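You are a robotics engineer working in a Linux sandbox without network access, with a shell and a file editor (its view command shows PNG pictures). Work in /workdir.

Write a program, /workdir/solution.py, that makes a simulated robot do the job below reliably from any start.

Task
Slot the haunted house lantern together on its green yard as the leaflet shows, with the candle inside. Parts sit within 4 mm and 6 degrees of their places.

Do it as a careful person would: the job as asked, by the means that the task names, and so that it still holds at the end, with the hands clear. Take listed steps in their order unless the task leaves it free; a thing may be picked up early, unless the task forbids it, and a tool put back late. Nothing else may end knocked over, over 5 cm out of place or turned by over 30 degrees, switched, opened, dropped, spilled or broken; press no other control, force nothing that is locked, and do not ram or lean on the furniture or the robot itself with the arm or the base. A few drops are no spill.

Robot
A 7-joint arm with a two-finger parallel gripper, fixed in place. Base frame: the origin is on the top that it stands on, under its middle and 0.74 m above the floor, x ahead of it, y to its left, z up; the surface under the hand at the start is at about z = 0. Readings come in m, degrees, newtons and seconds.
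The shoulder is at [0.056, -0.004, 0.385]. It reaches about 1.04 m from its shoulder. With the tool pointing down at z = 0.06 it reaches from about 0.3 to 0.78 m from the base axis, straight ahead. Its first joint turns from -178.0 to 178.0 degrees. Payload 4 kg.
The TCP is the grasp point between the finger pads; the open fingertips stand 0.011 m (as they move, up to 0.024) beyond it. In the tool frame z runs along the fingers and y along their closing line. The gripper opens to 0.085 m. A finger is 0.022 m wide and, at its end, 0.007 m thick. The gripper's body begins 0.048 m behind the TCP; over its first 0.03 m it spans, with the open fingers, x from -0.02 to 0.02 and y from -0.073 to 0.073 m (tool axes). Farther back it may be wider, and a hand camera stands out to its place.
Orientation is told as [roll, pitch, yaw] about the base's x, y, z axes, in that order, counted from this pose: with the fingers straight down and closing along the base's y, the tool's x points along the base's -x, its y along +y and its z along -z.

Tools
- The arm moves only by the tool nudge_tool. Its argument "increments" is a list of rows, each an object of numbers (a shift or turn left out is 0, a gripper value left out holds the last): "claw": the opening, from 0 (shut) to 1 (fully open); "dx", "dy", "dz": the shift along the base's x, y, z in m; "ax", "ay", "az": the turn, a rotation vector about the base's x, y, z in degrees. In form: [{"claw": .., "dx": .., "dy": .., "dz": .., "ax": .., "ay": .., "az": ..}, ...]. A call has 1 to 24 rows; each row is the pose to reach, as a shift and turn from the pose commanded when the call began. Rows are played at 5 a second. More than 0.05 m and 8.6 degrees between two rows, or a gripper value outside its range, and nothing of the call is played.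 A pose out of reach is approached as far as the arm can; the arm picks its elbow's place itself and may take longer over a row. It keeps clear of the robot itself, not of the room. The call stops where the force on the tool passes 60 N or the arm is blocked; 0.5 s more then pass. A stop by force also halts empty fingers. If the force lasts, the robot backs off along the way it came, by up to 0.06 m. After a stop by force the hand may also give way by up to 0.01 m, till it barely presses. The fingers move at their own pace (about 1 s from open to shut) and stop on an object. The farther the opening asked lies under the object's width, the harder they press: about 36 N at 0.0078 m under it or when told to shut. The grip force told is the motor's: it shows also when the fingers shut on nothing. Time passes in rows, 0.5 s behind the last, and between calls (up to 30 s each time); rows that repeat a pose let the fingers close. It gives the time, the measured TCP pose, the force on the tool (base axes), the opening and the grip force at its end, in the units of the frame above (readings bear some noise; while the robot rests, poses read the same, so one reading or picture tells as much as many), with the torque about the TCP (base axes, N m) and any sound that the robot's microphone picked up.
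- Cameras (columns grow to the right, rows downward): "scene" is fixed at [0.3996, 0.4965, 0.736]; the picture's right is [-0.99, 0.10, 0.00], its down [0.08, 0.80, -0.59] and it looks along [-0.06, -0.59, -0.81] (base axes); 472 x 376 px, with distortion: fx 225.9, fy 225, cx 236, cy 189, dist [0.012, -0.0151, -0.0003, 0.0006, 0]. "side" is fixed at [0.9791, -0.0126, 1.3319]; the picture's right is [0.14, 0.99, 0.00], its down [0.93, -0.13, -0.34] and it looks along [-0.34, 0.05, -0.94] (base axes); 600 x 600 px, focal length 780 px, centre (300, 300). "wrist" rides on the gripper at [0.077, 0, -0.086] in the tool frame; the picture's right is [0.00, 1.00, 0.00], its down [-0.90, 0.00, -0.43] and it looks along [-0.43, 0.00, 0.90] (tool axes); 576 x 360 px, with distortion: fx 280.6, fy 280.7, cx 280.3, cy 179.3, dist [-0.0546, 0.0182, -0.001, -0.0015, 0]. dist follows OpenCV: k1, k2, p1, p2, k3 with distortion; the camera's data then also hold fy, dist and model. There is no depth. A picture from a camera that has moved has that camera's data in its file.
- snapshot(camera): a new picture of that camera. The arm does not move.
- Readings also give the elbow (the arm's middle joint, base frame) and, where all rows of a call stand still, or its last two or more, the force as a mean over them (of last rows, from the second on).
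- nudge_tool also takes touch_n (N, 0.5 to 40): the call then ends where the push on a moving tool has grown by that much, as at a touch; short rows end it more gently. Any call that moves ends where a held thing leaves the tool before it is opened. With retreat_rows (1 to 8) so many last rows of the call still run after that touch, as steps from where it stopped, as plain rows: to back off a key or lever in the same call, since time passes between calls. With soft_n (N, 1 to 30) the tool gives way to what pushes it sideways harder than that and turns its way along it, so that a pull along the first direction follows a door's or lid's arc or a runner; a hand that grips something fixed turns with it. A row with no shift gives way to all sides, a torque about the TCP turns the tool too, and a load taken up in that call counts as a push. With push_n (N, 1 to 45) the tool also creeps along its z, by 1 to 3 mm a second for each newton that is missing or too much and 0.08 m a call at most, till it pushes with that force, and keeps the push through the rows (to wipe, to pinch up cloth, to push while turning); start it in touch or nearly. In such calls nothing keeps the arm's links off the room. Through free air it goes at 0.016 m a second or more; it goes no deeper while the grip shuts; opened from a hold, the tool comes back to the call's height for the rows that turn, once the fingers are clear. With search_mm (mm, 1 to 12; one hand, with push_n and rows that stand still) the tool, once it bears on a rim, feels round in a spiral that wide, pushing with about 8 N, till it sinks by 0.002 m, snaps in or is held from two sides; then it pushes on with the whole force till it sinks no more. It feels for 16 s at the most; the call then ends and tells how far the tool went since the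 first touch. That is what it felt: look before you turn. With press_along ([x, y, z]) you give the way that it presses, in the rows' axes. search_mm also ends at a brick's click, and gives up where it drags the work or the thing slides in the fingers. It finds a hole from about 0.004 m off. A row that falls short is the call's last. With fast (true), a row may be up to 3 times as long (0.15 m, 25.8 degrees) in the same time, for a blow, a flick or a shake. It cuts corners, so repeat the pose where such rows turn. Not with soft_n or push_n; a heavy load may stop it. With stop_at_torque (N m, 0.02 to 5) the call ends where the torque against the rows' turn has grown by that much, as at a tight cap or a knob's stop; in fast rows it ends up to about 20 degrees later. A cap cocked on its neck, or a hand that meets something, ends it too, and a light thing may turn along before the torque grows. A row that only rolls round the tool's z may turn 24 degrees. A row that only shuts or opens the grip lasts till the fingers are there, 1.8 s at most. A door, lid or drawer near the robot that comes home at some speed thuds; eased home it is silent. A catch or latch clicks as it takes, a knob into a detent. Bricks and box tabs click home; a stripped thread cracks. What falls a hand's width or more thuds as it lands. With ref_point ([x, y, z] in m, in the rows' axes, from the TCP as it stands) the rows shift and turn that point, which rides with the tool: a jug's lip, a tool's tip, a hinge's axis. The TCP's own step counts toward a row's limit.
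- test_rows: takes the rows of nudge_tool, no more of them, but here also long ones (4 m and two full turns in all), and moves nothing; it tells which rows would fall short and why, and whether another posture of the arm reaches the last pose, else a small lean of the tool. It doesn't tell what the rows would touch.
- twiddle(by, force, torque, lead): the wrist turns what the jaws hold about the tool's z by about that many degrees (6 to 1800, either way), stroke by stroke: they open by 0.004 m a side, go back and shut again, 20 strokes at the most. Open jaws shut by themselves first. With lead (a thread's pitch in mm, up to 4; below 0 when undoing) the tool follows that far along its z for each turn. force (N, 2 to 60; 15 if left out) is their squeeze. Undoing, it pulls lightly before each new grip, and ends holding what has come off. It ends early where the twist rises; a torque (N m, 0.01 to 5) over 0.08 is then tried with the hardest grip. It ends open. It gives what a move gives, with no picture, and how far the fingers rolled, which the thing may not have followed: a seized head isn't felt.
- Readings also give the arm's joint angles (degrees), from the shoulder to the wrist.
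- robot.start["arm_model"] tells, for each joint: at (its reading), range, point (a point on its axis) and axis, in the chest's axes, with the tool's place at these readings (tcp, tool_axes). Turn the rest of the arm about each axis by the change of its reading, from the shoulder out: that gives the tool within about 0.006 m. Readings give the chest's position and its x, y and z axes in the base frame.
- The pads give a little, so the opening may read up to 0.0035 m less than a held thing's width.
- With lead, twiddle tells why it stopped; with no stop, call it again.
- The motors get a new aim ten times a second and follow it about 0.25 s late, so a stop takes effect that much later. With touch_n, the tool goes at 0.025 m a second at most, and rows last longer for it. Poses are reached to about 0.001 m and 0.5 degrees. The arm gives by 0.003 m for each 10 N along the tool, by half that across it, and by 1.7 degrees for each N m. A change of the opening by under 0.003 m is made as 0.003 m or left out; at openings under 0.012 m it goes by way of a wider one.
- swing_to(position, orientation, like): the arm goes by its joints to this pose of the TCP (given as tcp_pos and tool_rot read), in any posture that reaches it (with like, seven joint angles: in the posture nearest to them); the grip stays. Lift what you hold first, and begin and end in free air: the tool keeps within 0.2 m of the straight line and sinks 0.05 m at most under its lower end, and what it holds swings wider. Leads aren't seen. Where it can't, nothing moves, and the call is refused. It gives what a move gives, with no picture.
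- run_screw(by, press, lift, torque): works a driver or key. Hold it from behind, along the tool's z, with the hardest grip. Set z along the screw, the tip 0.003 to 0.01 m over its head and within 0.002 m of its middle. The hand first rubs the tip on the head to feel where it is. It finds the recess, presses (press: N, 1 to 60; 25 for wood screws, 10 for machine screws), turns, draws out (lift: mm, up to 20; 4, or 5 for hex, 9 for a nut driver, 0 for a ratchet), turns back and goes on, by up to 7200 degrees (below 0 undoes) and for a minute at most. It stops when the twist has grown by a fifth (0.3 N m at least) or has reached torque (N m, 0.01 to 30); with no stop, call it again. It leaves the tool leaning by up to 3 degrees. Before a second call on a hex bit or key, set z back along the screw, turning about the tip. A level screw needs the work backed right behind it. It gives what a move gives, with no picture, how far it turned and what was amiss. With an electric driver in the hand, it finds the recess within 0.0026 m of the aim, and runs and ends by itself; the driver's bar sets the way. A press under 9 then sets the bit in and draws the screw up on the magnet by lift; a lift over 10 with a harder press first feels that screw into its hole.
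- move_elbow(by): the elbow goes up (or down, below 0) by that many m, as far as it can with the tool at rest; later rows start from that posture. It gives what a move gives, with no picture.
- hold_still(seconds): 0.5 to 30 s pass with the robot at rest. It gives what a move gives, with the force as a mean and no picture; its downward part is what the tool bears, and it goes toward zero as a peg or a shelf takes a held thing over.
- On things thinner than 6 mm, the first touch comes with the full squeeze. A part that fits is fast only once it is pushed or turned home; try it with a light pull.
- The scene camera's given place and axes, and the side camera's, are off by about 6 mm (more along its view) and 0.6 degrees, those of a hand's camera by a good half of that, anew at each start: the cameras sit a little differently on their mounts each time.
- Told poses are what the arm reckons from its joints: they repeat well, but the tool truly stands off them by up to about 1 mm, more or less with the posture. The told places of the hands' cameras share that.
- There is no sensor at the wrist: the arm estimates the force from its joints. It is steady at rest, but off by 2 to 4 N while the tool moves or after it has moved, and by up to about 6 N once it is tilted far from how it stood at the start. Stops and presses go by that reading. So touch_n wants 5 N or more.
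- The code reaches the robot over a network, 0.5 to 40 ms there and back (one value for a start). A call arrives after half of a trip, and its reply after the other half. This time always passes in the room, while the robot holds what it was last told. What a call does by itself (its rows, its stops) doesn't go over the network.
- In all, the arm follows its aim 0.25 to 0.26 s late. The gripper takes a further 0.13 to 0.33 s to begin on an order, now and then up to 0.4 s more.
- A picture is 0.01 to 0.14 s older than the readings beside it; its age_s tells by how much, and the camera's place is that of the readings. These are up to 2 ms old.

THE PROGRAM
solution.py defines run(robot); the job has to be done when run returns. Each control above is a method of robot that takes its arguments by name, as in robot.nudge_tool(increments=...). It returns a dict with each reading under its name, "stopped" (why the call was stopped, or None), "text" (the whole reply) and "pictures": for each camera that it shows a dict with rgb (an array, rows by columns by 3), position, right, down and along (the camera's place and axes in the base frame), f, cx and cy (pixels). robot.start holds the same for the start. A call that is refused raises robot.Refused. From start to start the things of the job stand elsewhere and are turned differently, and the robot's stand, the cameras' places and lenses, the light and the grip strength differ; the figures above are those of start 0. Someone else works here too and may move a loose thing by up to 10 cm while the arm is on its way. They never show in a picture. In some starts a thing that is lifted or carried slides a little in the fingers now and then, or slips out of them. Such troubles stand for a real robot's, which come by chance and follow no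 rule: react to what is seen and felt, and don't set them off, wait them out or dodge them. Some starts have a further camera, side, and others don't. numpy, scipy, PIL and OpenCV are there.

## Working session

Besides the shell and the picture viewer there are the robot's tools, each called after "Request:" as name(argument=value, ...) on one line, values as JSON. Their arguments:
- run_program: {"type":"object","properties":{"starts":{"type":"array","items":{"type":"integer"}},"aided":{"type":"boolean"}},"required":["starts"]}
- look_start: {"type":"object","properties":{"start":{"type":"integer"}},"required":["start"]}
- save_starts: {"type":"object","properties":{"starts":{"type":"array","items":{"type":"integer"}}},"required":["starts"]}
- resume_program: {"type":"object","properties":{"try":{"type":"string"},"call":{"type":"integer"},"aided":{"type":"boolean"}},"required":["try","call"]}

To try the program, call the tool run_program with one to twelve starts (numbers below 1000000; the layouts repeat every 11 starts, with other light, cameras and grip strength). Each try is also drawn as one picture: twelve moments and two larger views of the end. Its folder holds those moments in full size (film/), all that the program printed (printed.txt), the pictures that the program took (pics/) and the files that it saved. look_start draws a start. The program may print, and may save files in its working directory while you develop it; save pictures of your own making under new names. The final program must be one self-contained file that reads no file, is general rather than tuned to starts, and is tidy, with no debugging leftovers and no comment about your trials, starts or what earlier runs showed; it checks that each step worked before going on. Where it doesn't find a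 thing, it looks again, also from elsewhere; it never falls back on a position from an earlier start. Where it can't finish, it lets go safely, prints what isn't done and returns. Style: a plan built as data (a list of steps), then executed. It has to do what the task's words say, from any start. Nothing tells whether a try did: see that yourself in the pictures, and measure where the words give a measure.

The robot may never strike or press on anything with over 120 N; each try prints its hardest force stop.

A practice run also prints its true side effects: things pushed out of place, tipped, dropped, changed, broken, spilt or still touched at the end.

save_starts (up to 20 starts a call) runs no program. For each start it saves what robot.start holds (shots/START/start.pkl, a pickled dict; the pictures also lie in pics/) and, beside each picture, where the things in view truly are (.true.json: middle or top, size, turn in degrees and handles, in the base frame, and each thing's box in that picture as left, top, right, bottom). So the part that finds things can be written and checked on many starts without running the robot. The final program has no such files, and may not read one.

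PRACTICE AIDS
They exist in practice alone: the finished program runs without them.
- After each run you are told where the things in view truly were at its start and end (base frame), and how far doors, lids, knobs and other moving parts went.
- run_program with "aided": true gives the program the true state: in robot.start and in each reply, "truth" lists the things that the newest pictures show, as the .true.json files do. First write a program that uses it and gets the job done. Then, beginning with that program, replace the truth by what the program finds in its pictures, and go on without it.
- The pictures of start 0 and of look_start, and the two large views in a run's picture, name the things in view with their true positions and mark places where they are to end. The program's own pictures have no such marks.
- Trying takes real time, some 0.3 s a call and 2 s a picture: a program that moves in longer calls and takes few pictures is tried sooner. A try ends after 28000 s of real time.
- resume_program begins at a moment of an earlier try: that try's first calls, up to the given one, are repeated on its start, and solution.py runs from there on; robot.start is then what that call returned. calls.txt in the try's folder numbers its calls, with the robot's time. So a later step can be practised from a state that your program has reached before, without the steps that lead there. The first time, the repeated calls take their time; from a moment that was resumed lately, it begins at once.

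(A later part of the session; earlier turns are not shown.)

```bash
cd /workdir; cat src/p6_job.py
```

```text
# ---------------------------------------------------------------- the job

GOES, TOUCH, HOVER = 8, 7.0, 60.0
ALLOWED_SHIFT, ALLOWED_TURN = 4.0, 6.0
LEANS = [-90, -58, -48, *range(-40, 41, 10), 48, 58, 90]
OFFSETS = [(0, 0), (-2, 0), (2, 0), (0, 1.5), (0, -1.5), (-4, 0), (4, 0), (-6.5, 0), (6.5, 0)]

# base: the body that has the place; local: the part's pose on it; depth: how far the part sinks into it
Seat = namedtuple("Seat", "base local depth final", defaults=[False])
# pose: the tool's in the part's frame; width: between the pads when shut; opening: between them on the way to it
Grip = namedtuple("Grip", "cost pose width opening by_edges")


def place_of(seat):
    return seat.base.pose @ seat.local


@functools.cache
def grips_of(name):
    """The ways to take that kind of part: from above or, for a plate that lies, by a pair of its edges."""
    kind, grips = KINDS[name], []
    yaws = range(0, 360, {"candle": 45, "roof": 90}.get(name, 180))
    for yaw, lean, (room, cost) in itertools.product(yaws, LEANS, ((28, 0), (12, 12))):
        pose, steep = at(z=kind.grip, yaw=yaw) @ turned(0, lean, 0) @ DOWN, abs(lean) > SLIGHT
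        pose = backed(pose, fingertip(kind.width) - (10 if steep else 19))
        grips.append(Grip(cost + abs(lean) / 8 + 15 * steep, pose, kind.width, kind.width + room, False))
    for (x, z, width), yaw, lean, roll in itertools.product(kind.pinches, (0, 180), range(30, 121, 15), (0, 180)):
        inset = 11 * ramp(90 - abs(lean - 90), 45, 80)     # how far the pads' touch lies from their lower corner
        pose = at(yaw=yaw) @ at(x, inset * abs(np.cos(np.radians(lean))) - 2, z, 90) @ turned(0, lean, 0) @ DOWN
        pose = pose @ at((11 - inset) * np.sign(lean - 90), 0, -fingertip(width), roll)
        grips.append(Grip(15 + abs(lean - 45) / 10, pose, width, min(width + 14, FULL_OPENING), True))
    return [grip for grip in grips if kind.shape.distance(carry(grip.pose, hand_points(grip.opening))).min() > 0.5]


class Part(Body):
    def __init__(self, name, board, x, y):
        self.kind = KINDS[name]
        self.turns = range(0, 360, 45 if name == "candle" else 180)     # the turns that leave its shape the same
        self.grip, self.taken, self.sunk, self.failed = None, None, 0.0, []
        self.lost, self.slid = False, False
        super().__init__(name, self.kind.shape, at(x, y, 0 if self.kind.tab else self.kind.sink), board)

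    @property
    def ground(self):
        return self.parent.parent or self.parent

    def astray(self, pose):
        """How far the part is from that pose, as a share of what the job allows."""
        off, middle = inv(pose) @ self.pose, self.shape.box.mean(0)
        return max(norm(carry(off, middle) - middle) / ALLOWED_SHIFT, norm(twist_of(off)[3:]) / ALLOWED_TURN)

    def turn_like(self, pose):
        """Of the turns that leave its shape the same, takes the one nearest to that pose; the candle's y goes level."""
        if self.name == "candle" and self.pose[2, 2] < 0.99:
            turn = np.degrees(np.arctan2(self.pose[2, 1], self.pose[2, 0]))
        else:
            turn = max(range(360) if self.name == "candle" else self.turns,
                       key=lambda turn: np.trace(inv(pose) @ self.pose @ at(yaw=turn)))
        self.pose = self.pose @ at(yaw=turn)


class Job:
    def __init__(self, robot):
        self.arm = Arm(robot)
        self.room = Room(self.arm)
        self.yard = Body("yard", YARD, at(z=YARD_TOP))
        self.grounds, self.parts, self.placed = [self.yard], [], {}

    def survey(self):
        """Finds the yard, the hand camera's true place and the boards with the parts."""
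        arm, room = self.arm, self.room
        room.rise(40)
        bearing = arm.reach.bearing(arm.tool)
        arm.swing(at(*arm.tool[:3, 3], bearing + 40) @ DOWN)
        around = [carry(at(yaw=bearing + turn), (480, 0, 0))[:2] for turn in (0, 35, -35, 70, -70)]
        room.bodies.append(self.yard)
        for _ in range(3):
            room.hunt(self.yard, around)
            if room.calibrate(self.yard):
                break
        else:
            raise Trouble("the pictures of the yard do not agree")
        for name, shape in BOARDS.items():
            board = Body(name, shape, at(z=BOARD_TOP))
            parts = [Part(kind, board, x, y) for kind, x, y in PACKING[name]]
            room.bodies += [board] + parts
            beside = [carry(self.yard.pose, (x, 0, 0))[:2] for x in ((200, -200) if self.parts else (-200, 200))]
            room.hunt(board, beside + around)
            self.grounds.append(board)
            self.parts += parts
        for part in self.parts:
            part.loose = not part.kind.tab

    # ------------------------------------------------------------ choosing places and grips

    def final_seats(self, step, part):
        """The step's seat either way round, with costs that keep the parts' fronts as they are packed."""
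        base = self.yard if step.onto == "yard" else next(p for p in self.placed.values() if p.name == step.onto)
        cost = 30 if part.name == "gravestone" else 1 if part.kind.tab else 0
        return [(cost * bool(turn), Seat(base, at(step.x, step.y, step.z, step.yaw + turn), part.kind.sink, True))
                for turn in part.turns]

    def room_at(self, part, seat):
        neighbours = [body for body in self.room.others(part) if body is not seat.base]
        return clearance(carry(place_of(seat), part.shape.skin), neighbours)

    def rests(self, part, count):
        """The nearest flat places where the part has room to stand, with their costs."""
        foot, seats = part.shape.skin[part.shape.skin[:, 2] < 0.1 - part.kind.sink] * (1, 1, 0), []
        foot = np.vstack([foot + (x, 0, 0) for x in (-8, 8)])
        for ground in self.grounds:
            yaw = heading(part.pose) - heading(ground.pose)
            for x, y in itertools.product(range(-105, 106, 15), range(-105, 106, 15)):
                seat = Seat(ground, at(x, y, part.kind.sink, yaw), 0)
                points = carry(at(x, y, -10, yaw), foot)
                unsure = (ground.shape.pierced.distance(points) > -6).mean()
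                if unsure < 0.4 and ground.shape.distance(points).max() < -9:
                    seats.append((40 * unsure + norm(place_of(seat)[:2, 3] - part.pose[:2, 3]) / 30, seat))
        roomy = ((cost, seat) for cost, seat in sorted(seats, key=FIRST) if self.room_at(part, seat) > 10)
        return list(itertools.islice(roomy, count))

    def spare_seats(self, part):
        """Where the part can be left upright, to be taken afresh, with the costs; a snug slot is best."""
        if part.kind.tab:
            seats = [(tab - part.kind.tab, Seat(ground, at(x, y, 0, yaw), TAB)) for ground in self.grounds
                     for x, y, tab, yaw in SLOTS[ground.name] if tab >= part.kind.tab]
            seats = [(play, seat) for play, seat in seats if self.room_at(part, seat) > 3]
        else:
            seats = self.rests(part, 4)
        return [(60 + cost + norm(place_of(seat)[:2, 3] - part.pose[:2, 3]) / 100,
                 seat._replace(local=seat.local @ at(yaw=turn))) for cost, seat in seats for turn in part.turns]

    def beds(self, part):
        """Flat places where the part has room to lie."""
        lying = at(*-part.shape.box.mean(0) * (1, 0, 1))
        seats = [Seat(ground, at(x, y, part.shape.box[1, 1], yaw) @ turned(tip, 0, 0) @ lying, 0)
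                 for ground in self.grounds for x, y in itertools.product((-60, -20, 20, 60), repeat=2)
                 for tip in (90, -90) for yaw in range(0, 360, 45)]
        seats = [seat for seat in seats if self.room_at(part, seat) > 18]
        return seats[::len(seats) // 150 * 2 + 1]

    def cost_at(self, pose, opening, obstacles, skyline):
        """How awkward it is for the hand to be at that pose, to back out of it and to rise from it."""
        reach, points = self.arm.reach, hand_points(opening)
        slack = min(reach.slack(stop) for stop in (pose, backed(pose, HOVER), raised(pose, 125)))
        if slack < 0:
            return np.inf
        tips = points[:, 2] > fingertip(opening) - 12
        stops = [(pose, 0)] + [(move(pose, way), way / 10) for way in (20, 50) for move in (raised, backed)]
        free = min(clearance(carry(stop, points[~tips]), obstacles, 8) + extra for stop, extra in stops)
        tips_free = min(clearance(carry(stop, points[tips]), obstacles, 3) + extra for stop, extra in stops)
        if free < 1 or tips_free < 0 or clearance(carry(pose, between_pads(opening)), obstacles) < 0:
            return np.inf
        unseen, (bend, last) = max(skyline.lift(carry(pose, points), skyline.unseen), 0), reach.joints(pose)[5:]
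        straight = max(45 - bend, 0) * (slant(pose) > SLIGHT)
        return max(25 - slack, 0) / 20 + (8 - free) ** 2 + 3 - tips_free + unseen / 8 + abs(last) / 300 + straight

    def choose(self, part, seats):
        """The best grip on the part and the best of the seats for it. A part that is held keeps its grip.

        Where no grip serves both ends, the part goes to a bed from which one does.
        """
        def cost_at(pose, opening):
            key = (np.round(pose, 2) + 0).tobytes(), opening
            if key not in known:
                known[key] = self.cost_at(pose, opening, others, skyline)
            return known[key]

        def best(pose, seats):
            def awkwardness(choice):
                grip, seat = choice
                start, goal = pose @ grip.pose, place_of(seat) @ grip.pose
                return (cost_at(goal, min(grip.opening, grip.width + 14))
                        + abs(self.arm.reach.spin(start) - self.arm.reach.spin(goal)) / 150)

            takes = [(0 if held else grip.cost + cost_at(pose @ grip.pose, grip.opening)
                      + 20 * sum(grip is other for other in part.failed), grip) for grip in grips]
            return cheapest([(take + cost, (grip, seat)) for take, grip in takes for cost, seat in seats], awkwardness)

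        held, others, skyline, known = self.room.held, self.room.others(part), self.room.skyline(), {}
        grips = [part.grip._replace(pose=inv(part.local))] if held else grips_of(part.name)
        _, choice = best(part.pose, seats)
        if choice is None and not held and part.name != "roof":
            _, choice = best(part.pose, [(best(place_of(bed), seats)[0], bed) for bed in self.beds(part)])
        if choice is None:
            raise Trouble("no grip was found that the hand has room for")
        return choice

    # ------------------------------------------------------------ taking a part

    def sight(self, part):
        """Measures the part and the loose things near it from where the hand hovers; tells whether it was seen."""
        room, view = self.room, self.room.look()
        seen = part.loose or (room.recognise(view, part.ground) and room.backing(view, part) > 0.15)
        for body in self.parts:
            if body is part and part.loose or body.loose and view.shows(carry(body.pose, body.shape.box)).all():
                before = body.pose
                if not room.recognise(view, body) and body is part:
                    seen = False
                body.turn_like(before)
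        return seen

    def fetch(self, part, seats):
        """Takes the part and lifts it; returns the seat that the grip was chosen for."""
        arm, room = self.arm, self.room
        for _ in range(5):
            just_found = part.lost
            if part.lost:
                room.find(part)
            try:
                part.grip, seat = self.choose(part, seats + self.spare_seats(part))
            except Trouble:
                if just_found and part.loose:
                    self.drag(part)
                raise
            hover = HOVER + max(part.shape.box[1, 2] - part.kind.grip - 15, 0)
            before = [body.middle for body in self.parts]
            part.failed.append(part.grip)     # it counts as failed until the part is out
            arm.grip(part.grip.opening)
            room.travel(backed(part.pose @ part.grip.pose, hover))
            part.lost = not just_found and not self.sight(part)
            if part.lost or max(norm(body.middle - old) for body, old in zip(self.parts, before)) > 8:
                part.failed.pop()
                continue
            goal = part.pose @ part.grip.pose
            arm.glide(backed(goal, hover), goal, stride=5, touch_n=9)
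            if norm(gap(arm.tool, goal)[0]) < 3:
                break
            arm.glide(backed(goal, hover))
            part.lost = True
        else:
            raise Trouble("the hand did not get to the part")
        self.shut_on(part)
        if not arm.glide(raised(arm.aim, part.kind.sink + 8), stride=6):
            raise Trouble("the part did not come out")
        part.failed.pop()
        return seat

    def drag(self, part):
        """Draws a part that the hand has no room to take toward the open, under the tips of the shut fingers."""
        def crowding(shift):
            overlap = min(clearance(points + share * shift + (0, 0, 3), others, 0) for share in (0.3, 0.6, 1))
            apart = min(body.shape.distance(carry(inv(body.pose), [part.middle + shift]))[0]
                        for body in self.parts if body is not part)
            above = at(*part.middle + shift) @ DOWN
            beyond = norm(gap(above, arm.reach.pulled_in(above))[0])
            return max(skyline.lift(points + shift, skyline.unseen), 0) + 2 * beyond - 10 * overlap - apart

        arm, others, skyline = self.arm, self.room.others(part), self.room.skyline()
        points = carry(part.pose, part.shape.skin)
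        top = points[np.argmax(points[:, 2] - np.linalg.norm((points - part.middle)[:, :2], axis=1))]
        shift = at(*min((carry(at(yaw=yaw), (45, 0, 0)) for yaw in range(0, 360, 30)), key=crowding))
        poses = [(abs(lean) / 8, at(*top, yaw) @ turned(0, lean, 0) @ DOWN @ at(11 * np.sign(lean), 0, -fingertip(0)))
                 for yaw in range(0, 360, 30) for lean in range(-60, 61, 15)]
        _, pose = cheapest(poses, lambda one: sum(self.cost_at(end, 0, others, skyline) for end in (one, shift @ one)))
        if pose is not None:
            arm.grip(0)
            self.room.travel(raised(pose, 8))
            arm.glide(raised(pose, -12), stride=1.25, touch_n=TOUCH)
            arm.glide(shift @ arm.aim, stride=4, push_n=TOUCH, press_along=[0, 0, -1])

    def shut_on(self, part):
        """Shuts the fingers, whose pads turn the part flat against themselves and take it to their middle."""
        self.arm.grip(0)
        part.ride(self.arm.hand)
        part.local = twisted(twist_of(part.local @ part.grip.pose) * (1, 0, 1, 0, 1, 0)) @ inv(part.grip.pose)
        self.room.held, part.taken, part.sunk, part.slid = part, part.local, 0.0, False
        self.check_grip(part)

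    def grips(self, part):
        return abs(self.arm.opening - part.grip.width) < (5 if part.grip.by_edges else 2.5)

    def check_grip(self, part):
        if not self.grips(part):
            raise Trouble("the part is not in the fingers")

    # ------------------------------------------------------------ putting it in

    def sight_held(self, part, seat):
        """Measures what the part goes onto, and how the part lies in the fingers."""
        self.check_grip(part)
        room, ground = self.room, seat.base.parent or seat.base
        view = room.look()
        if part.grip.by_edges:
            refine([view], part, room.bodies, (3, 3, 3, 3, 3, 3), part.axes, 0.3)
        elif track(view, part, room.bodies):
            part.slid = True
        if not room.recognise(view, ground):
            back = self.arm.aim
            if not room.recognise(room.look_at(ground.pose[:3, 3], 380), ground):
                raise Trouble(f"the {ground.name} is not where it was")
            room.travel(back)

    def bring(self, part, seat):
        """Takes the held part to just over the seat, unless it slides in the fingers on its way to a slot."""
        arm, room, low = self.arm, self.room, seat.depth + 12
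        for _ in range(4):
            others = room.others(part)
            shift = max((at(*shift) for shift in [(0, 0), (4, 0), (-4, 0), (0, 4), (0, -4)]), key=lambda shift:
                        clearance(carry(raised(place_of(seat) @ shift, low), part.shape.skin), others, 4))
            lift = room.skyline().lift(carry(place_of(seat) @ shift, part.shape.skin))
            room.travel(raised(place_of(seat) @ shift @ inv(part.local), lift))
            self.sight_held(part, seat)
            if part.slid and seat.depth:
                return
            goal = place_of(seat) @ shift @ inv(part.local)
            if norm(twist_of(inv(arm.aim) @ raised(goal, lift))) < 10:
                arm.glide(raised(goal, lift), raised(goal, low), stride=4, touch_n=TOUCH)
                self.check_grip(part)
                if arm.tool[2, 3] - goal[2, 3] < low + 12:
                    return
                arm.glide(raised(goal, lift))
                part.slid = not part.grip.by_edges
        raise Trouble("the way down to the part's place is not free")

    def press(self, part, place, depth):
        """Lowers the held part onto that place until it sinks no more; tells how high above it the part stopped."""
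        arm, goal = self.arm, place @ inv(part.local)
        arm.glide(raised(goal, arm.aim[2, 3] - goal[2, 3]), raised(goal, depth + 3), stride=3, touch_n=TOUCH)
        for _ in range(5):
            before = arm.tool[2, 3]
            if arm.glide(raised(goal, -30), stride=1.25, touch_n=TOUCH) or before - arm.tool[2, 3] < 1:
                break
        self.check_grip(part)
        return arm.tool[2, 3] - goal[2, 3]

    def settle(self, part):
        """Stands the held part on a flat place to learn how it lies; one with a broad foot rights itself there."""
        arm, room, middle = self.arm, self.room, part.shape.box.mean(0)
        _, rest = self.choose(part, self.rests(part, 30))
        self.bring(part, rest)
        self.press(part, place_of(rest), 6)
        if 0 < part.kind.tab < 24:
            part.sunk = carry(arm.tool @ part.taken, middle)[2] - carry(place_of(rest), middle)[2]
            track(room.look(), part, room.bodies, felt=True)
        else:
            arm.grip(part.grip.width + 8)
            part.ride(None)
            part.pose = place_of(rest)
            arm.glide(part.pose @ part.grip.pose, stride=3, touch_n=9)
            self.shut_on(part)
            along = inv(part.pose) @ at(*part.pose[:3, 3], heading(arm.tool))
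            _, part.pose = best_fit([room.look()], part, room.bodies, grid_of((-20, 20), *[(0, 0)] * 5),
                                    lambda twists: (twists[..., 0] / 15) ** 2, (2, 0.2, 0.3, 0.1, 0.2, 0.1), along, 0.3)
            part.taken = part.local
        part.slid = False
        arm.glide(raised(arm.aim, 15), stride=6)

    def insert(self, part, seat):
        """Feels the held part into its seat."""
        for count in (3, 3, 5, 9, 9):
            self.bring(part, seat)
            for offset in OFFSETS[:9 if part.grip.by_edges else count]:
                if not part.slid:
                    self.sight_held(part, seat)
                if part.slid and seat.depth:
                    break
                if self.press(part, place_of(seat) @ at(*offset), seat.depth) < 0.7 * seat.depth or not seat.depth:
                    return
                self.arm.glide(raised(self.arm.tool, seat.depth + 2))
            if part.grip.by_edges:
                break
            print(f"The {part.name} {'has slid in the fingers' if part.slid else 'does not go in'}; standing it down.")
            self.settle(part)
        raise Trouble("the part does not go in")

    def release(self, part):
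        arm = self.arm
        arm.aim = arm.tool
        arm.grip(min(part.grip.opening, part.grip.width + 14))
        part.ride(None)
        self.room.held = None
        arm.glide(backed(arm.aim, HOVER), stride=12)

    def put(self, part, seat):
        """Puts the held part into the seat and lets go; tells whether it is then seen to sit there."""
        self.insert(part, seat)
        self.release(part)
        part.parent, part.local = seat.base, seat.local
        return self.sits(part, seat)

    def sits(self, part, seat):
        part.loose = True     # so that it has no say in where its base is seen
        self.room.find(part)
        part.turn_like(place_of(seat))
        part.loose = not seat.depth or part.astray(place_of(seat)) > 0.85
        if not part.loose:
            part.parent, part.local = seat.base, seat.local
        return not part.loose

    # ------------------------------------------------------------ the steps

    def back_off(self, part):
        """Takes the hand up after a trouble, open unless it still grips the part."""
        arm, room = self.arm, self.room
        if room.held and not self.grips(part):
            arm.grip(max(part.grip.opening, min(arm.opening + 10, FULL_OPENING)))
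            part.ride(None)
            room.held = None
        part.lost = not room.held
        arm.glide(arm.reach.pulled_in(raised(arm.aim, 40)), stride=12, touch_n=15)

    def set_down(self, part):
        """Frees the hand: leaves the part in a spare seat or, failing that, on a flat place."""
        try:
            self.put(part, self.choose(part, self.spare_seats(part))[1])
        except Trouble:
            self.back_off(part)
        if self.room.held:
            with contextlib.suppress(Trouble):
                self.bring(part, self.choose(part, self.rests(part, 60))[1])
            self.arm.glide(raised(self.arm.aim, -self.arm.aim[2, 3]), stride=2.5, touch_n=TOUCH)
            self.release(part)
            part.lost = True

    def move(self, step, part, aside=False):
        """Gets the part into the step's seat, or aside into a spare one; after a trouble it goes on by what is seen."""
        for _ in range(GOES):
            try:
                seat = self.fetch(part, [] if aside else self.final_seats(step, part))
                if self.put(part, seat) and (seat.final or aside):
                    return
            except Trouble as trouble:
                print(f"Step {step.number}, {step.kind}: {trouble}.")
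                self.back_off(part)
                if self.room.held:
                    self.set_down(part)
        raise Trouble(f"the {step.kind} could not be put {'aside' if aside else 'in its place'}")

    def do(self, step, part):
        self.move(step, part)
        self.placed[step] = part

    def redo(self, step):
        """Does the step again; what stands on its part is put aside meanwhile."""
        part = self.placed.pop(step)
        on_top = [(later, self.placed.pop(later)) for later, other in list(self.placed.items()) if other.parent is part]
        for later, other in on_top:
            self.move(later, other, aside=True)
        for again in [(step, part)] + on_top:
            self.do(*again)

    def part_for(self, step):
        spare = [part for part in self.parts if part.name == step.kind and part not in self.placed.values()]
        return min(spare, key=lambda part: norm(part.middle - carry(self.yard.pose, (step.x, step.y, step.z))))

    def review(self):
        """Looks the lantern over from two sides; returns the steps whose parts no longer sit in their places."""
        room, shown = self.room, {}
        for turn in (60, 180):
            view = room.look_at(self.yard.middle + (0, 0, 60), 330, yaw=heading(self.arm.tool) + turn, lean=-10)
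            room.recognise(view, self.yard)
            for step, part in self.placed.items():
                if len(view.outline([part], room.bodies).points) > 30:
                    shown[step] = max(shown.get(step, 0), room.backing(view, part))
        doubtful = [(step, self.placed[step]) for step, backing in shown.items() if backing < 0.3]
        return [step for step, part in doubtful if not self.sits(part, Seat(part.parent, part.local, part.kind.sink))]


def run(robot):
    job = Job(robot)
    try:
        job.survey()
        for step in PLAN:
            job.do(step, job.part_for(step))
        for step in job.review():
            job.redo(step)
        print("The lantern is built.")
    except Trouble as trouble:
        missing = [f"{step.kind} (step {step.number})" for step in PLAN if step not in job.placed]
        print(f"Stopped: {trouble}. Not in place: {', '.join(missing) or 'nothing, but the last check is not done'}.")
    with contextlib.suppress(Trouble):
        job.room.rise(50)
```

View /workdir/runs/027_start52010/film.png

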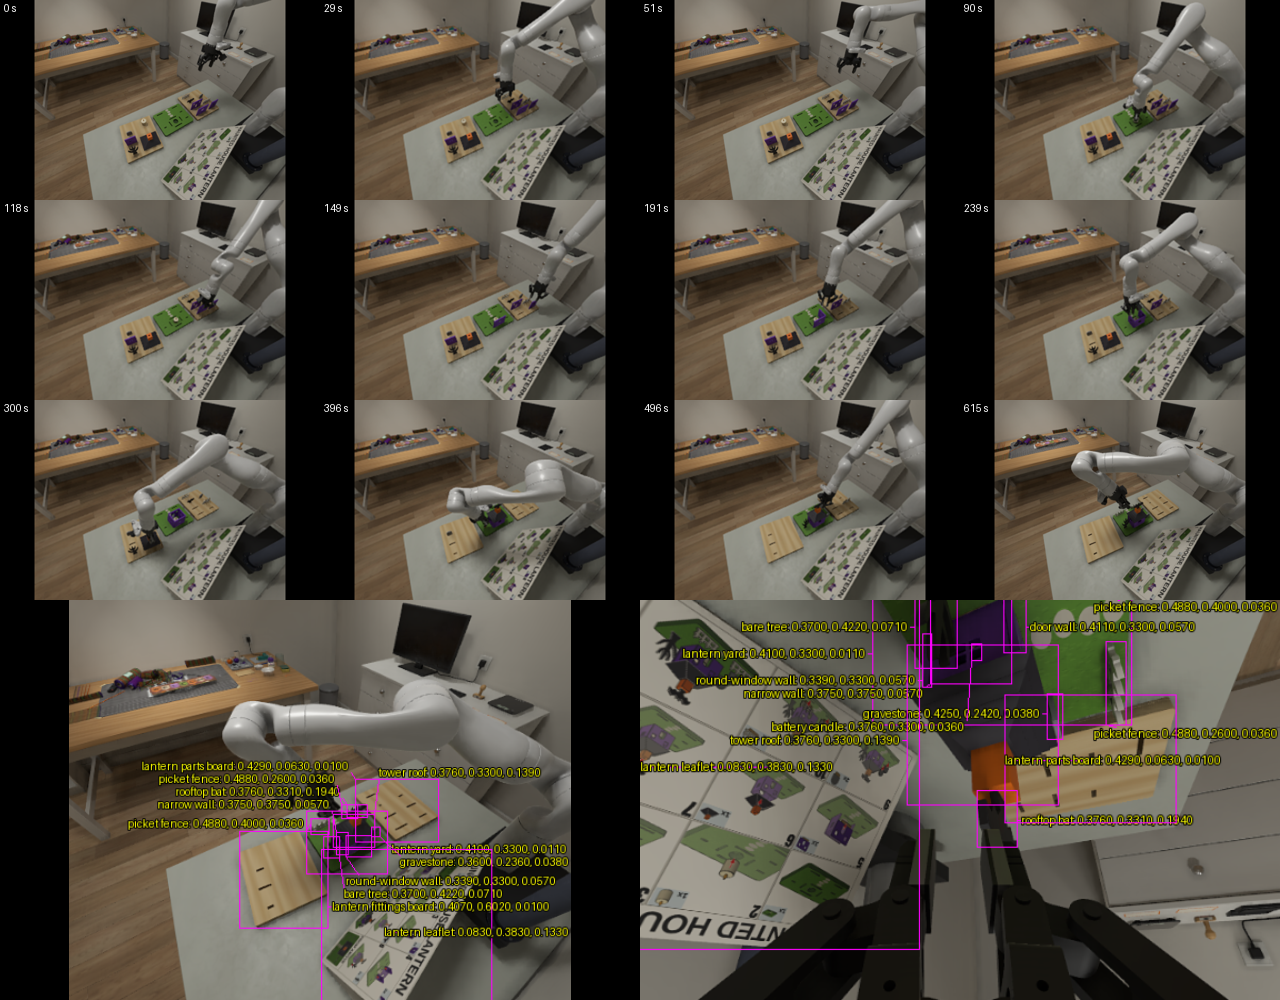

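```bash
cd /workdir; cat src/p4_arm.py; cat dev/tail.py; cat build.sh
```

```text
# ---------------------------------------------------------------- the arm

FULL_OPENING = 85.0
INNER = 240.0     # the wrist keeps this far from the base's axis
ROW_SHIFT, ROW_TURN, ROWS = 35.0, 6.0, 20
SLIGHT, STEEP = 42.0, 62.0     # slants of the tool: up to the first it travels so, and beyond the second it never goes


class Trouble(Exception):
    """Something did not go as planned; the step is begun again from what can be seen."""


def tool_pose(reply):
    pose = at(*1000 * np.asarray(reply["tcp_pos"]))
    pose[:3, :3] = Rotation.from_euler("xyz", reply["tool_rot"], degrees=True).as_matrix()
    return pose @ DOWN


def raised(pose, height):
    return at(z=height) @ pose


def backed(pose, length):
    return pose @ at(z=-length)


def upright(pose):
    return at(*pose[:3, 3], heading(pose)) @ DOWN


def gap(pose, other):
    """The shift and the turn, in the base's axes, that lead from one pose to the other."""
    return other[:3, 3] - pose[:3, 3], twist_of(other @ inv(pose))[3:]


def blend(pose, other, share):
    shift, turn = gap(pose, other)
    mixed = turned(*share * turn) @ pose
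    mixed[:3, 3] = pose[:3, 3] + share * shift
    return mixed


def line_of(poses, stride=ROW_SHIFT):
    """Poses a row apart that lead from the first one through the others."""
    rows = []
    for pose, other in zip(poses, poses[1:]):
        shift, turn = gap(pose, other)
        count = int(np.ceil(max(norm(shift) / stride, norm(turn) / ROW_TURN) - 1e-3))
        rows += [blend(pose, other, (i + 1) / count) for i in range(count)]
    return rows or [poses[-1]]


class Reach:
    """What the arm can reach with its elbow up."""

    def __init__(self, start):
        model = start["arm_model"]
        points = 1000 * np.array(model["point"] + [model["tcp"]])
        self.shoulder = 1000 * np.asarray(start["chest position"]) + (*points[0, :2], points[1, 2])
        self.upper, self.fore, self.hand = (norm(points[i + 2] - points[i]) for i in (1, 3, 5))
        self.near, self.far = 0.36 * (self.upper + self.fore), 0.98 * (self.upper + self.fore)

    def wrist(self, pose):
        return pose[:3, 3] - self.hand * pose[:3, 2] - self.shoulder

    def bearing(self, pose):
        return np.degrees(np.arctan2(*self.wrist(pose)[1::-1]))

    def spin(self, pose):
        """The last joint's angle for an upright tool with the pose's heading."""
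        return wrapped(heading(pose) - self.bearing(pose) - 180)

    def joints(self, pose):
        wrist, bearing, spin = self.wrist(pose), self.bearing(pose), self.spin(pose)
        span = np.clip(norm(wrist), self.near, self.far)
        lift = np.arccos((self.upper ** 2 + span ** 2 - self.fore ** 2) / (2 * self.upper * span))
        elbow = np.arccos((span ** 2 - self.upper ** 2 - self.fore ** 2) / (2 * self.upper * self.fore))
        shoulder, elbow = np.degrees([np.arctan2(norm(wrist[:2]), wrist[2]) - lift, elbow])
        hand = turned(0, -shoulder - elbow, 0) @ at(yaw=-bearing) @ pose
        roll, bend, last = np.degrees([np.arctan2(hand[1, 2], hand[0, 2]), np.arccos(np.clip(hand[2, 2], -1, 1)),
                                       np.arctan2(hand[2, 1], hand[2, 0])])
        return np.array([bearing, shoulder, 0, elbow, -roll, bend, spin + wrapped(last - spin) * ramp(bend, 10, 30)])

    def slack(self, pose):
        """About how many millimetres the pose lies within reach."""
        if slant(pose) > STEEP or pose[2, 2] > 0:
            return -np.inf
        wrist, (roll, bend, last) = self.wrist(pose), self.joints(pose)[4:]
        awry = bend * (abs(np.sin(np.radians(roll))) - np.cos(np.radians(roll)))     # this sends the elbow astray
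        return min(norm(wrist) - self.near, self.far - norm(wrist), norm(wrist[:2]) - INNER,
                   3 * min(112 - bend, 35 - awry, 163 - abs(last), 163 - abs(self.spin(pose))))

    def pulled_in(self, pose):
        wrist = self.wrist(pose)
        radius = np.sqrt(max(np.clip(norm(wrist), self.near, self.far) ** 2 - wrist[2] ** 2, INNER ** 2))
        return at(*(radius * unit(wrist[:2]) - wrist[:2])) @ pose

    def way(self, start, goal):
        """Poses from start to goal; a tool that slants much at either end is upright in between."""
        stops = [start] + [upright(pose) for pose in (start, goal) if slant(pose) > SLIGHT] + [goal]
        return [pose for one, other in zip(stops, stops[1:]) for pose in self.leg(one, other)]

    def leg(self, start, goal):
        """Poses from start to goal, turning the way round that the last joint allows."""
        yaws = [self.bearing(pose) + self.spin(pose) + 180 for pose in (start, goal)]
        tilts = [inv(at(*pose[:3, 3], yaw)) @ pose for yaw, pose in zip(yaws, (start, goal))]
        shift = goal[:3, 3] - start[:3, 3]
        count = int(max(norm(shift[:2]) / 30, np.hypot(yaws[1] - yaws[0], norm(gap(*tilts)[1])) / 5.8)) + 1
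        return [at(*start[:3, 3] + share * shift, yaws[0] + share * (yaws[1] - yaws[0])) @ blend(*tilts, share)
                for share in np.linspace(0, 1, count + 1)]


class Arm:
    """Moves the arm and keeps its latest readings. What the fingers hold rides on the body named hand."""

    def __init__(self, robot):
        self.robot, self.reach, self.hand = robot, Reach(robot.start), Body("hand", None)
        self.note(robot.start)
        self.aim = self.tool

    def note(self, reply):
        self.reply, self.hand.pose = reply, tool_pose(reply)
        self.opening = 1000 * reply["gripper_width"]

    @property
    def tool(self):
        return self.hand.pose

    @property
    def cramped(self):
        """Whether the elbow has swung out or the shoulder or the wrist has turned over."""
        _, shoulder, swivel, _, roll, bend, last = self.reply["joint angles"]
        return shoulder < -5 or not -115 < swivel < 45 or abs(roll) > 130 or bend < -40 or abs(last) > 172

    def play(self, poses, opening=None, **options):
        """Goes through the poses, a row each, and tells whether it got to the end without a stop."""
        claw = {} if opening is None else {"claw": float(np.clip(opening / FULL_OPENING, 0, 1))}
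        for first in range(0, len(poses), ROWS):
            batch = poses[first:first + ROWS]
            steps = [np.r_[shift / 1000, turn] for shift, turn in (gap(self.aim, pose) for pose in batch)]
            rows = [dict(zip(("dx", "dy", "dz", "ax", "ay", "az"), step.tolist()), **claw) for step in steps]
            try:
                self.note(self.robot.nudge_tool(increments=rows, **options))
            except self.robot.Refused as refusal:
                raise Trouble(f"a move was refused ({refusal})") from refusal
            shift, turn = gap(self.tool, batch[-1])
            if self.reply["stopped"] or norm(shift) > 8 or norm(turn) > 3:
                self.aim = self.tool
                return False
            self.aim = blend(batch[-1], self.tool, 1.0 if "push_n" in options else 0.2)
        return True

    def glide(self, *goals, stride=ROW_SHIFT, **options):
        return self.play(line_of([self.aim, *goals], stride) + [goals[-1]], **options)

    def grip(self, opening):
        self.play([self.aim], opening)

    def swing(self, goal):
        """Goes by the joints, into the posture with the elbow up."""
        angles = Rotation.from_matrix((goal @ inv(DOWN))[:3, :3]).as_euler("xyz", degrees=True)
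        try:
            self.note(self.robot.swing_to(position=(goal[:3, 3] / 1000).tolist(), orientation=angles.tolist(),
                                          like=self.reach.joints(goal).tolist()))
        except self.robot.Refused:
            return False
        self.aim = self.tool
        return not self.reply["stopped"]


# ================= development logging =================
import pickle as _pk, time as _tm, traceback as _tb, builtins as _bi
np.set_printoptions(suppress=True, linewidth=220, precision=2)
_G = {'n': 0, 'truth': [], 'job': None, 'log': None, 'notes': [], 'local': None}


def _log(*a):
    _bi.print(*a, file=_G['log'], flush=True)


def print(*a):
    _log('PRINT', *a); _bi.print(f"[{_G['n']}]", *a)


def _tw(p): return np.round(np.r_[p[:3, 3], heading(p)], 1)


class _Recorder:
    def __init__(self, robot):
        self._r, self.start, self.Refused = robot, robot.start, robot.Refused
        self._f = open('record.pkl', 'wb')
        self._keep('start', {}, robot.start)

    def _keep(self, name, kw, reply):
        job = _G['job']
        state = None
        if job is not None and name == 'snapshot':
            every = list(job.room.bodies)
            state = dict(mount=job.room.mount.pose, tool=job.arm.tool, opening=job.arm.opening,
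                         bodies=[(b.name, b.pose, every.index(b.parent) if b.parent in every else ('hand' if b.parent else None), b.loose) for b in every])
        slim = reply
        if isinstance(reply, dict):
            slim = {k: v for k, v in reply.items() if k != 'text'}
            if reply.get('pictures'):
                slim['pictures'] = {c: {k: v for k, v in p.items() if k != 'rgb'} for c, p in reply['pictures'].items()}
        _pk.dump((_G['n'], name, {k: v for k, v in kw.items() if k != 'increments'}, slim, state), self._f); self._f.flush()
        if isinstance(reply, dict) and 'truth' in reply:
            _G['truth'] = reply['truth']

    def __getattr__(self, name):
        def call(**kw):
            _G['n'] += 1
            for hook in _HOOKS:
                kw = hook(self._r, name, kw) or kw
            try:
                reply = getattr(self._r, name)(**kw)
            except self.Refused as e:
                _log(f"  [{_G['n']}] {name} REFUSED {e}")
                self._keep(name, kw, ('refused', str(e)))
                raise
            self._keep(name, kw, reply)
            if name == 'test_rows':
                _log(f"  [{_G['n']}] test_rows {reply['text'][:300]}")
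            elif name != 'snapshot':
                opts = {k: v for k, v in kw.items() if k not in ('increments', 'like', 'position', 'orientation')}
                std = ('clock', 'tcp_pos', 'tool_rot', 'contact_force', 'wrist_torque', 'gripper_', 'joint', 'elbow', 'chest', 'stopped', 'mean force')
                extra = [l for l in reply['text'].split('\n') if l and not l.startswith(std)]
                _log(f"  [{_G['n']}] {name[:5]} {len(kw.get('increments', []))} {opts or ''} t={reply['clock']:.0f} p={np.round(1000 * np.array(reply['tcp_pos']), 1)} r={reply['tool_rot']} F={reply['contact_force']} w={1000 * reply['gripper_width']:.1f} q={np.round(reply['joint angles']).astype(int)}",
                     ('STOP ' + reply['stopped'][:110]) if reply['stopped'] else '', ' / '.join(extra)[:300])
            else:
                _log(f"  [{_G['n']}] snapshot {kw['camera']}")
            return reply
        return call


_HOOKS = []


def _wrap(cls, name, after):
    inner = getattr(cls, name, None)
    if inner is None:
        return

    def outer(self, *a, **k):
        t = _tm.process_time()
        try:
            out = inner(self, *a, **k)
        except Trouble as e:
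            _log(f'{name} raises {e}')
            raise
        try:
            after(self, out, round(_tm.process_time() - t, 1), *a, **k)
        except Exception:
            _log(_tb.format_exc())
        return out
    setattr(cls, name, outer)


_TN = {'bat': 'rooftop bat', 'fence': 'picket fence', 'tree': 'bare tree', 'candle': 'battery candle', 'roof': 'tower roof',
       'yard': 'lantern yard', 'parts board': 'lantern parts board', 'fittings board': 'lantern fittings board'}


def _true(body):
    mid = carry(body.pose, body.shape.box.mean(0))
    c = [t for t in _G['truth'] if t['name'] == _TN.get(body.name, body.name)]
    if not c:
        return ''
    t = min(c, key=lambda t: norm(1000 * np.array(t['centre']) - mid))
    return f"TRUE-est {np.round(body.pose[:3, :3].T @ (1000 * np.array(t['centre']) - mid), 1)} yaw {wrapped(t['yaw'] - heading(body.pose), 180):.1f} tilt {t.get('tilt')}/{np.degrees(np.arccos(np.clip(body.pose[2, 2], -1, 1))):.0f}"


_wrap(Room, 'recognise', lambda s, o, t, v, b, **k: _log(f'recognise {b.name} {o} {_tw(b.pose)} back={s.backing(v, b):.2f} {_true(b)} cpu={t}'))
_wrap(Room, 'measure', lambda s, o, t, b: _log(f'measure {b.name} {o} {twist_of(b.local)} back={s.backing(_G["view"], b):.2f} {_true(b)}'))
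_wrap(Room, 'look', lambda s, o, t: _G.update(view=o))
_wrap(Room, 'find', lambda s, o, t, b: _log(f'find {b.name} {twist_of(b.pose)} {_true(b)} cpu={t}'))
_wrap(Room, 'calibrate', lambda s, o, t, y: _log(f'calibrate {o} mount {twist_of(s.mount.pose)} yard {twist_of(y.pose)} {_true(y)}'))
_wrap(Job, 'choose', lambda s, o, t, p, st: _log(f'== {p.name} {"held" if s.room.held else "grip"} {twist_of(o[0].pose @ DOWN).round()} w={o[0].width} seat {o[1].base.name} {_tw(o[1].local)} final={o[1].final} cpu={t}'))
_wrap(Job, 'sight', lambda s, o, t, p: _log(f"sight {p.name} {o} back={s.room.backing(_G['view'], p):.2f} {_true(p)}"))
_wrap(Job, 'sight_held', lambda s, v, t, p, st: _log(f"held {p.name} {'SLID' if p.slid else ''} {twist_of(p.local @ p.grip.pose).round(1)} {_true(p)}"))
_wrap(Job, 'settle', lambda s, v, t, p: _log(f"settled {p.name} {twist_of(p.local @ p.grip.pose).round(1)}"))
_wrap(Job, 'press', lambda s, o, t, p, *a: _log(f"press {p.name} {o:.1f}"))
_wrap(Job, 'sits', lambda s, o, t, p, *a: _log(f"sits {p.name} {o}"))
_wrap(Job, 'review', lambda s, o, t: _log(f"review {o}"))
_init = Job.__init__
def _new_init(self, robot):
    _init(self, robot); _G['job'] = self
Job.__init__ = _new_init
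_run = run


def run(robot):
    _G['log'] = open('log.txt', 'w')
    r = _Recorder(robot)
    try:
        _run(r)
    except Exception:
        _log(_tb.format_exc())
        raise
    finally:
        r._f.close(); _G['log'].close()
#!/bin/bash
cd /workdir
if [ "$1" = final ]; then cat src/p*.py > solution.py; else cat src/p*.py dev/tail.py $1 > solution.py; fi
python3 -c "import ast;ast.parse(open('solution.py').read())" && wc -l solution.py
```

```bash
cd /workdir; cp solution.py dev/solution_batch027.py; ./build.sh
```

```text
1830 solution.py
```

Request:
run_program(starts=[52010])

```text
start 52010: the program ran to its end; ended at 655 s after 275 calls; force stops 0; side effects: none; picture: runs/028_start52010/film.png
truly, at the start (base frame, m): lantern yard middle [0.41, 0.33, 0.011], turned 90.0 degrees; round-window wall middle [0.334, 0.12, 0.055], turned 89.0 degrees; narrow wall middle [0.331, 0.005, 0.055], turned 89.0 degrees; narrow wall middle [0.383, 0.664, 0.055], turned 83.0 degrees; door wall middle [0.398, 0.118, 0.055], turned 89.0 degrees; rooftop bat middle [0.462, 0.117, 0.035], turned 89.0 degrees; bare tree middle [0.318, 0.672, 0.069], turned 83.0 degrees; gravestone middle [0.448, 0.657, 0.036], turned 83.0 degrees; gravestone middle [0.459, 0.002, 0.036], turned 89.0 degrees; picket fence middle [0.395, 0.003, 0.034], turned 89.0 degrees; picket fence middle [0.526, 0.115, 0.034], turned 89.0 degrees; battery candle middle [0.474, 0.538, 0.05], turned 83.0 degrees; tower roof middle [0.341, 0.558, 0.06], turned 83.0 degrees; lantern parts board middle [0.429, 0.063, 0.01], turned 89.0 degrees
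truly, at the end (base frame, m): lantern yard middle [0.41, 0.33, 0.011], turned 90.0 degrees; round-window wall middle [0.339, 0.33, 0.057], turned 90.0 degrees; narrow wall middle [0.375, 0.285, 0.057], turned 180.0 degrees; narrow wall middle [0.375, 0.375, 0.057], turned -180.0 degrees; door wall middle [0.411, 0.33, 0.057], turned 90.0 degrees; rooftop bat middle [0.375, 0.33, 0.194], turned 90.0 degrees; bare tree middle [0.37, 0.422, 0.071], turned -90.0 degrees; gravestone middle [0.425, 0.242, 0.038], turned 90.0 degrees; gravestone middle [0.36, 0.236, 0.038], turned 90.0 degrees; picket fence middle [0.488, 0.4, 0.036], turned 90.0 degrees; picket fence middle [0.488, 0.26, 0.036], turned 90.0 degrees; battery candle middle [0.376, 0.33, 0.036], turned 90.0 degrees; tower roof middle [0.375, 0.33, 0.139], turned 91.0 degrees; lantern fittings board middle [0.407, 0.602, 0.01], turned 83.0 degrees; lantern leaflet middle [0.083, 0.383, 0.133], turned 104.0 degrees; lantern parts board middle [0.429, 0.063, 0.01], turned 89.0 degrees
[274] Stopped: the arm fell short of where it was sent. Not in place: nothing, but the last check is not done.
```

```bash
cd /workdir; tail -45 runs/028_start52010/log.txt | cut -c1-260; echo; grep -o 'q=\[.*\]' runs/028_start52010/log.txt | awk 'NR%8==0' | head -40
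```

```text
  [251] nudge 14 {'touch_n': 9} t=598 p=[395.2   2.5  53. ] r=[-0.2, -0.1, -91.7] F=[-1.0, -2.1, -0.6] w=34.0 q=[ -4  47  -6 128  36   7  52]  
  [252] nudge 1  t=600 p=[395.2   2.5  53. ] r=[-0.2, -0.1, -91.7] F=[-0.9, -2.2, -0.7] w=5.9 q=[ -4  47  -6 128  36   7  52]  
  [253] nudge 5  t=601 p=[395.4   2.7  76.1] r=[-0.1, -0.1, -91.7] F=[0.0, -0.3, -0.9] w=5.9 q=[ -7  43 -10 128  35  12  54]  
  [254] nudge 20  t=606 p=[487.6 400.  106. ] r=[0.1, -0.2, -90.2] F=[-0.9, -1.5, 0.6] w=5.9 q=[ 34  58 -19  74  21  51  33]  
  [255] nudge 5 {'touch_n': 12} t=607 p=[487.4 399.1  88.5] r=[0.1, -0.2, -90.2] F=[-0.7, -1.8, 0.7] w=5.9 q=[ 34  59 -18  75  21  49  32]  
  [256] snapshot wrist
recognise yard True [409.9 329.7  22.5  90. ] back=0.72  cpu=0.5
held fence  [-0.   0.  -0.1  0.   0.1  0. ] 
  [257] nudge 4 {'touch_n': 7.0} t=611 p=[488.2 400.2  82.2] r=[0.1, -0.2, -89.7] F=[-1.9, -1.7, 0.3] w=5.9 q=[ 34  60 -18  75  22  49  33]  
  [258] snapshot wrist
recognise yard True [410.  329.9  22.5  90. ] back=0.72  cpu=0.3
held fence  [-0.   0.  -0.1  0.   0.1  0. ] 
  [259] nudge 5 {'touch_n': 7.0} t=614 p=[487.8 399.6  73.4] r=[0.1, -0.2, -89.7] F=[-1.0, -1.3, 1.2] w=5.9 q=[ 34  61 -18  75  22  48  32]  
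  [260] nudge 20 {'touch_n': 7.0} t=619 p=[488.2 399.5  54.9] r=[0.1, -0.2, -89.7] F=[-1.3, -1.1, 0.4] w=5.9 q=[ 34  62 -18  75  22  46  32] STOP stopped in row 20: the force on the tool changed by as much as was asked; the commanded pose now lies on the r 
  [261] nudge 20 {'touch_n': 7.0} t=620 p=[488.2 399.5  54.9] r=[0.0, -0.1, -90.2] F=[-0.8, -1.3, 0.7] w=5.9 q=[ 34  62 -18  75  22  46  32] STOP stopped in row 5: the force on the tool changed by as much as was asked; the commanded pose now lies on the ro 
press fence -0.4
  [262] nudge 1  t=621 p=[488.2 399.5  54.8] r=[0.0, -0.1, -90.2] F=[-0.6, -0.8, 0.3] w=20.0 q=[ 34  62 -18  75  22  46  32]  
  [263] nudge 6  t=623 p=[487.8 400.7 114.9] r=[0.1, -0.1, -90.2] F=[0.0, -1.2, -1.6] w=20.0 q=[ 33  57 -19  74  20  52  33]  
  [264] nudge 14  t=627 p=[507.5 407.5 166.1] r=[-0.3, -20.1, -149.8] F=[-1.2, 0.0, 1.3] w=20.0 q=[ 39  72  -8  28   3  99 -12]  
  [265] snapshot wrist
recognise yard True [409.8 329.4  22.5  90. ] back=0.71  cpu=0.9
measure fence True [ 70.79 -78.58   0.76   0.56   0.09  -0.24] back=0.74 
find fence [488.4  400.17  23.21   0.36   0.52  89.77]  cpu=1.6
sits fence True
  [266] nudge 13  t=632 p=[412.6 372.8 296.9] r=[-0.2, -10.0, -89.8] F=[-0.3, 0.7, 1.0] w=20.0 q=[ 40  40 -19  72  18  78  30]  
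  [267] snapshot wrist
recognise yard True [410.8 329.7  22.5  90. ] back=0.63  cpu=0.7
  [268] nudge 20  t=637 p=[409.6 319.3 296.1] r=[0.0, -9.9, 157.7] F=[-0.2, 1.0, 0.1] w=20.0 q=[ 39  31   3  86 -11  69 -54]  
  [269] nudge 13  t=640 p=[408.2 286.  296.7] r=[-0.1, -10.2, 90.2] F=[0.0, -2.7, -0.8] w=20.0 q=[  47   22   19  102  -20   53 -108]  
  [270] snapshot wrist
recognise yard True [410.  329.8  22.5  89.9] back=0.64  cpu=0.8
  [271] nudge 20  t=647 p=[389.5 379.6 269. ] r=[-0.1, -28.8, -157.4] F=[0.2, -1.8, 0.6] w=20.0 q=[ 40  54  -9  53  -4  99 -23]  
  [272] nudge 15  t=650 p=[377.9 436.3 178.9] r=[0.1, -40.2, -89.9] F=[-0.9, -1.1, 0.9] w=20.0 q=[ 66  75  12  30   8 111  32]  
  [273] snapshot wrist
recognise yard True [410.6 329.8  22.5  90.1] back=0.72  cpu=0.7
measure narrow wall True [43.8  34.69 -0.29 -0.11  0.48 90.44] back=0.87 
find narrow wall [ 375.82  373.55   22.21    0.58   -0.4  -179.48]  cpu=1.5
sits narrow wall True
  [274] nudge 20  t=654 p=[376.7 422.2 236.8] r=[0.1, -38.5, -102.1] F=[-1.2, 0.7, 0.2] w=20.0 q=[ 63  70  15  29   1 117  25]  out of reach, approached as far as the arm can: row 5 (row 5: joint 6 at its end (1 is at the shoulder); short by 0.013 m and 5.0 de
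measure raises the arm fell short of where it was sent
find raises the arm fell short of where it was sent
sits raises the arm fell short of where it was sent
review raises the arm fell short of where it was sent
PRINT Stopped: the arm fell short of where it was sent. Not in place: nothing, but the last check is not done.
  [275] nudge 7 {'touch_n': 20} t=655 p=[375.9 420.1 249.6] r=[0.3, -37.9, -102.2] F=[-1.6, 0.0, -0.1] w=20.0 q=[ 64  69  22  30  -4 117  27]  out of reach, approached as far as the arm can: row 1 (row 1: joint 6 at its end (1 is at the shoulder); short by 0.0

q=[ 16  41 -21  97  10  53 -40]
q=[ 45  67 -53  22  38  98  86]
q=[ 28  53 -28 104  42  35 -37]
q=[  33   37  -10  108   -6   31 -111]
q=[ 22  49 -42 108  49  42  -3]
q=[  3  25  -2 137  -4  18 -82]
q=[ 32  42 -15 110  20  30 -60]
q=[  28   27   -9  131  -47    6 -109]
q=[ 17  60 -53  87  42  61 101]
q=[ 48  50 -26  82  38  70  33]
q=[ 28  49 -25  98  30  40  22]
q=[ 54  64 -21  63  23  57   7]
q=[ 29  40 -26 102  25  43  22]
q=[  3  48 -19 112  32  26  43]
q=[ 37  30 -38  94  40  71  61]
q=[  80   70   52   54  -27   93 -131]
q=[ 55  31  -1  70   0  79 -43]
q=[  0  49  11 116 -49  24 -37]
q=[ 27  47  -6 125 -60   5 -62]
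q=[ 48  72 -22  50  15  42  22]
q=[  2  54 -26 117  20   5  53]
q=[ 20  52 -17  95  23  37  40]
q=[ 29  47   1  84  -6  58 -24]
q=[ 34  61 -18  75  22  48  32]
q=[  47   22   19  102  -20   53 -108]
```

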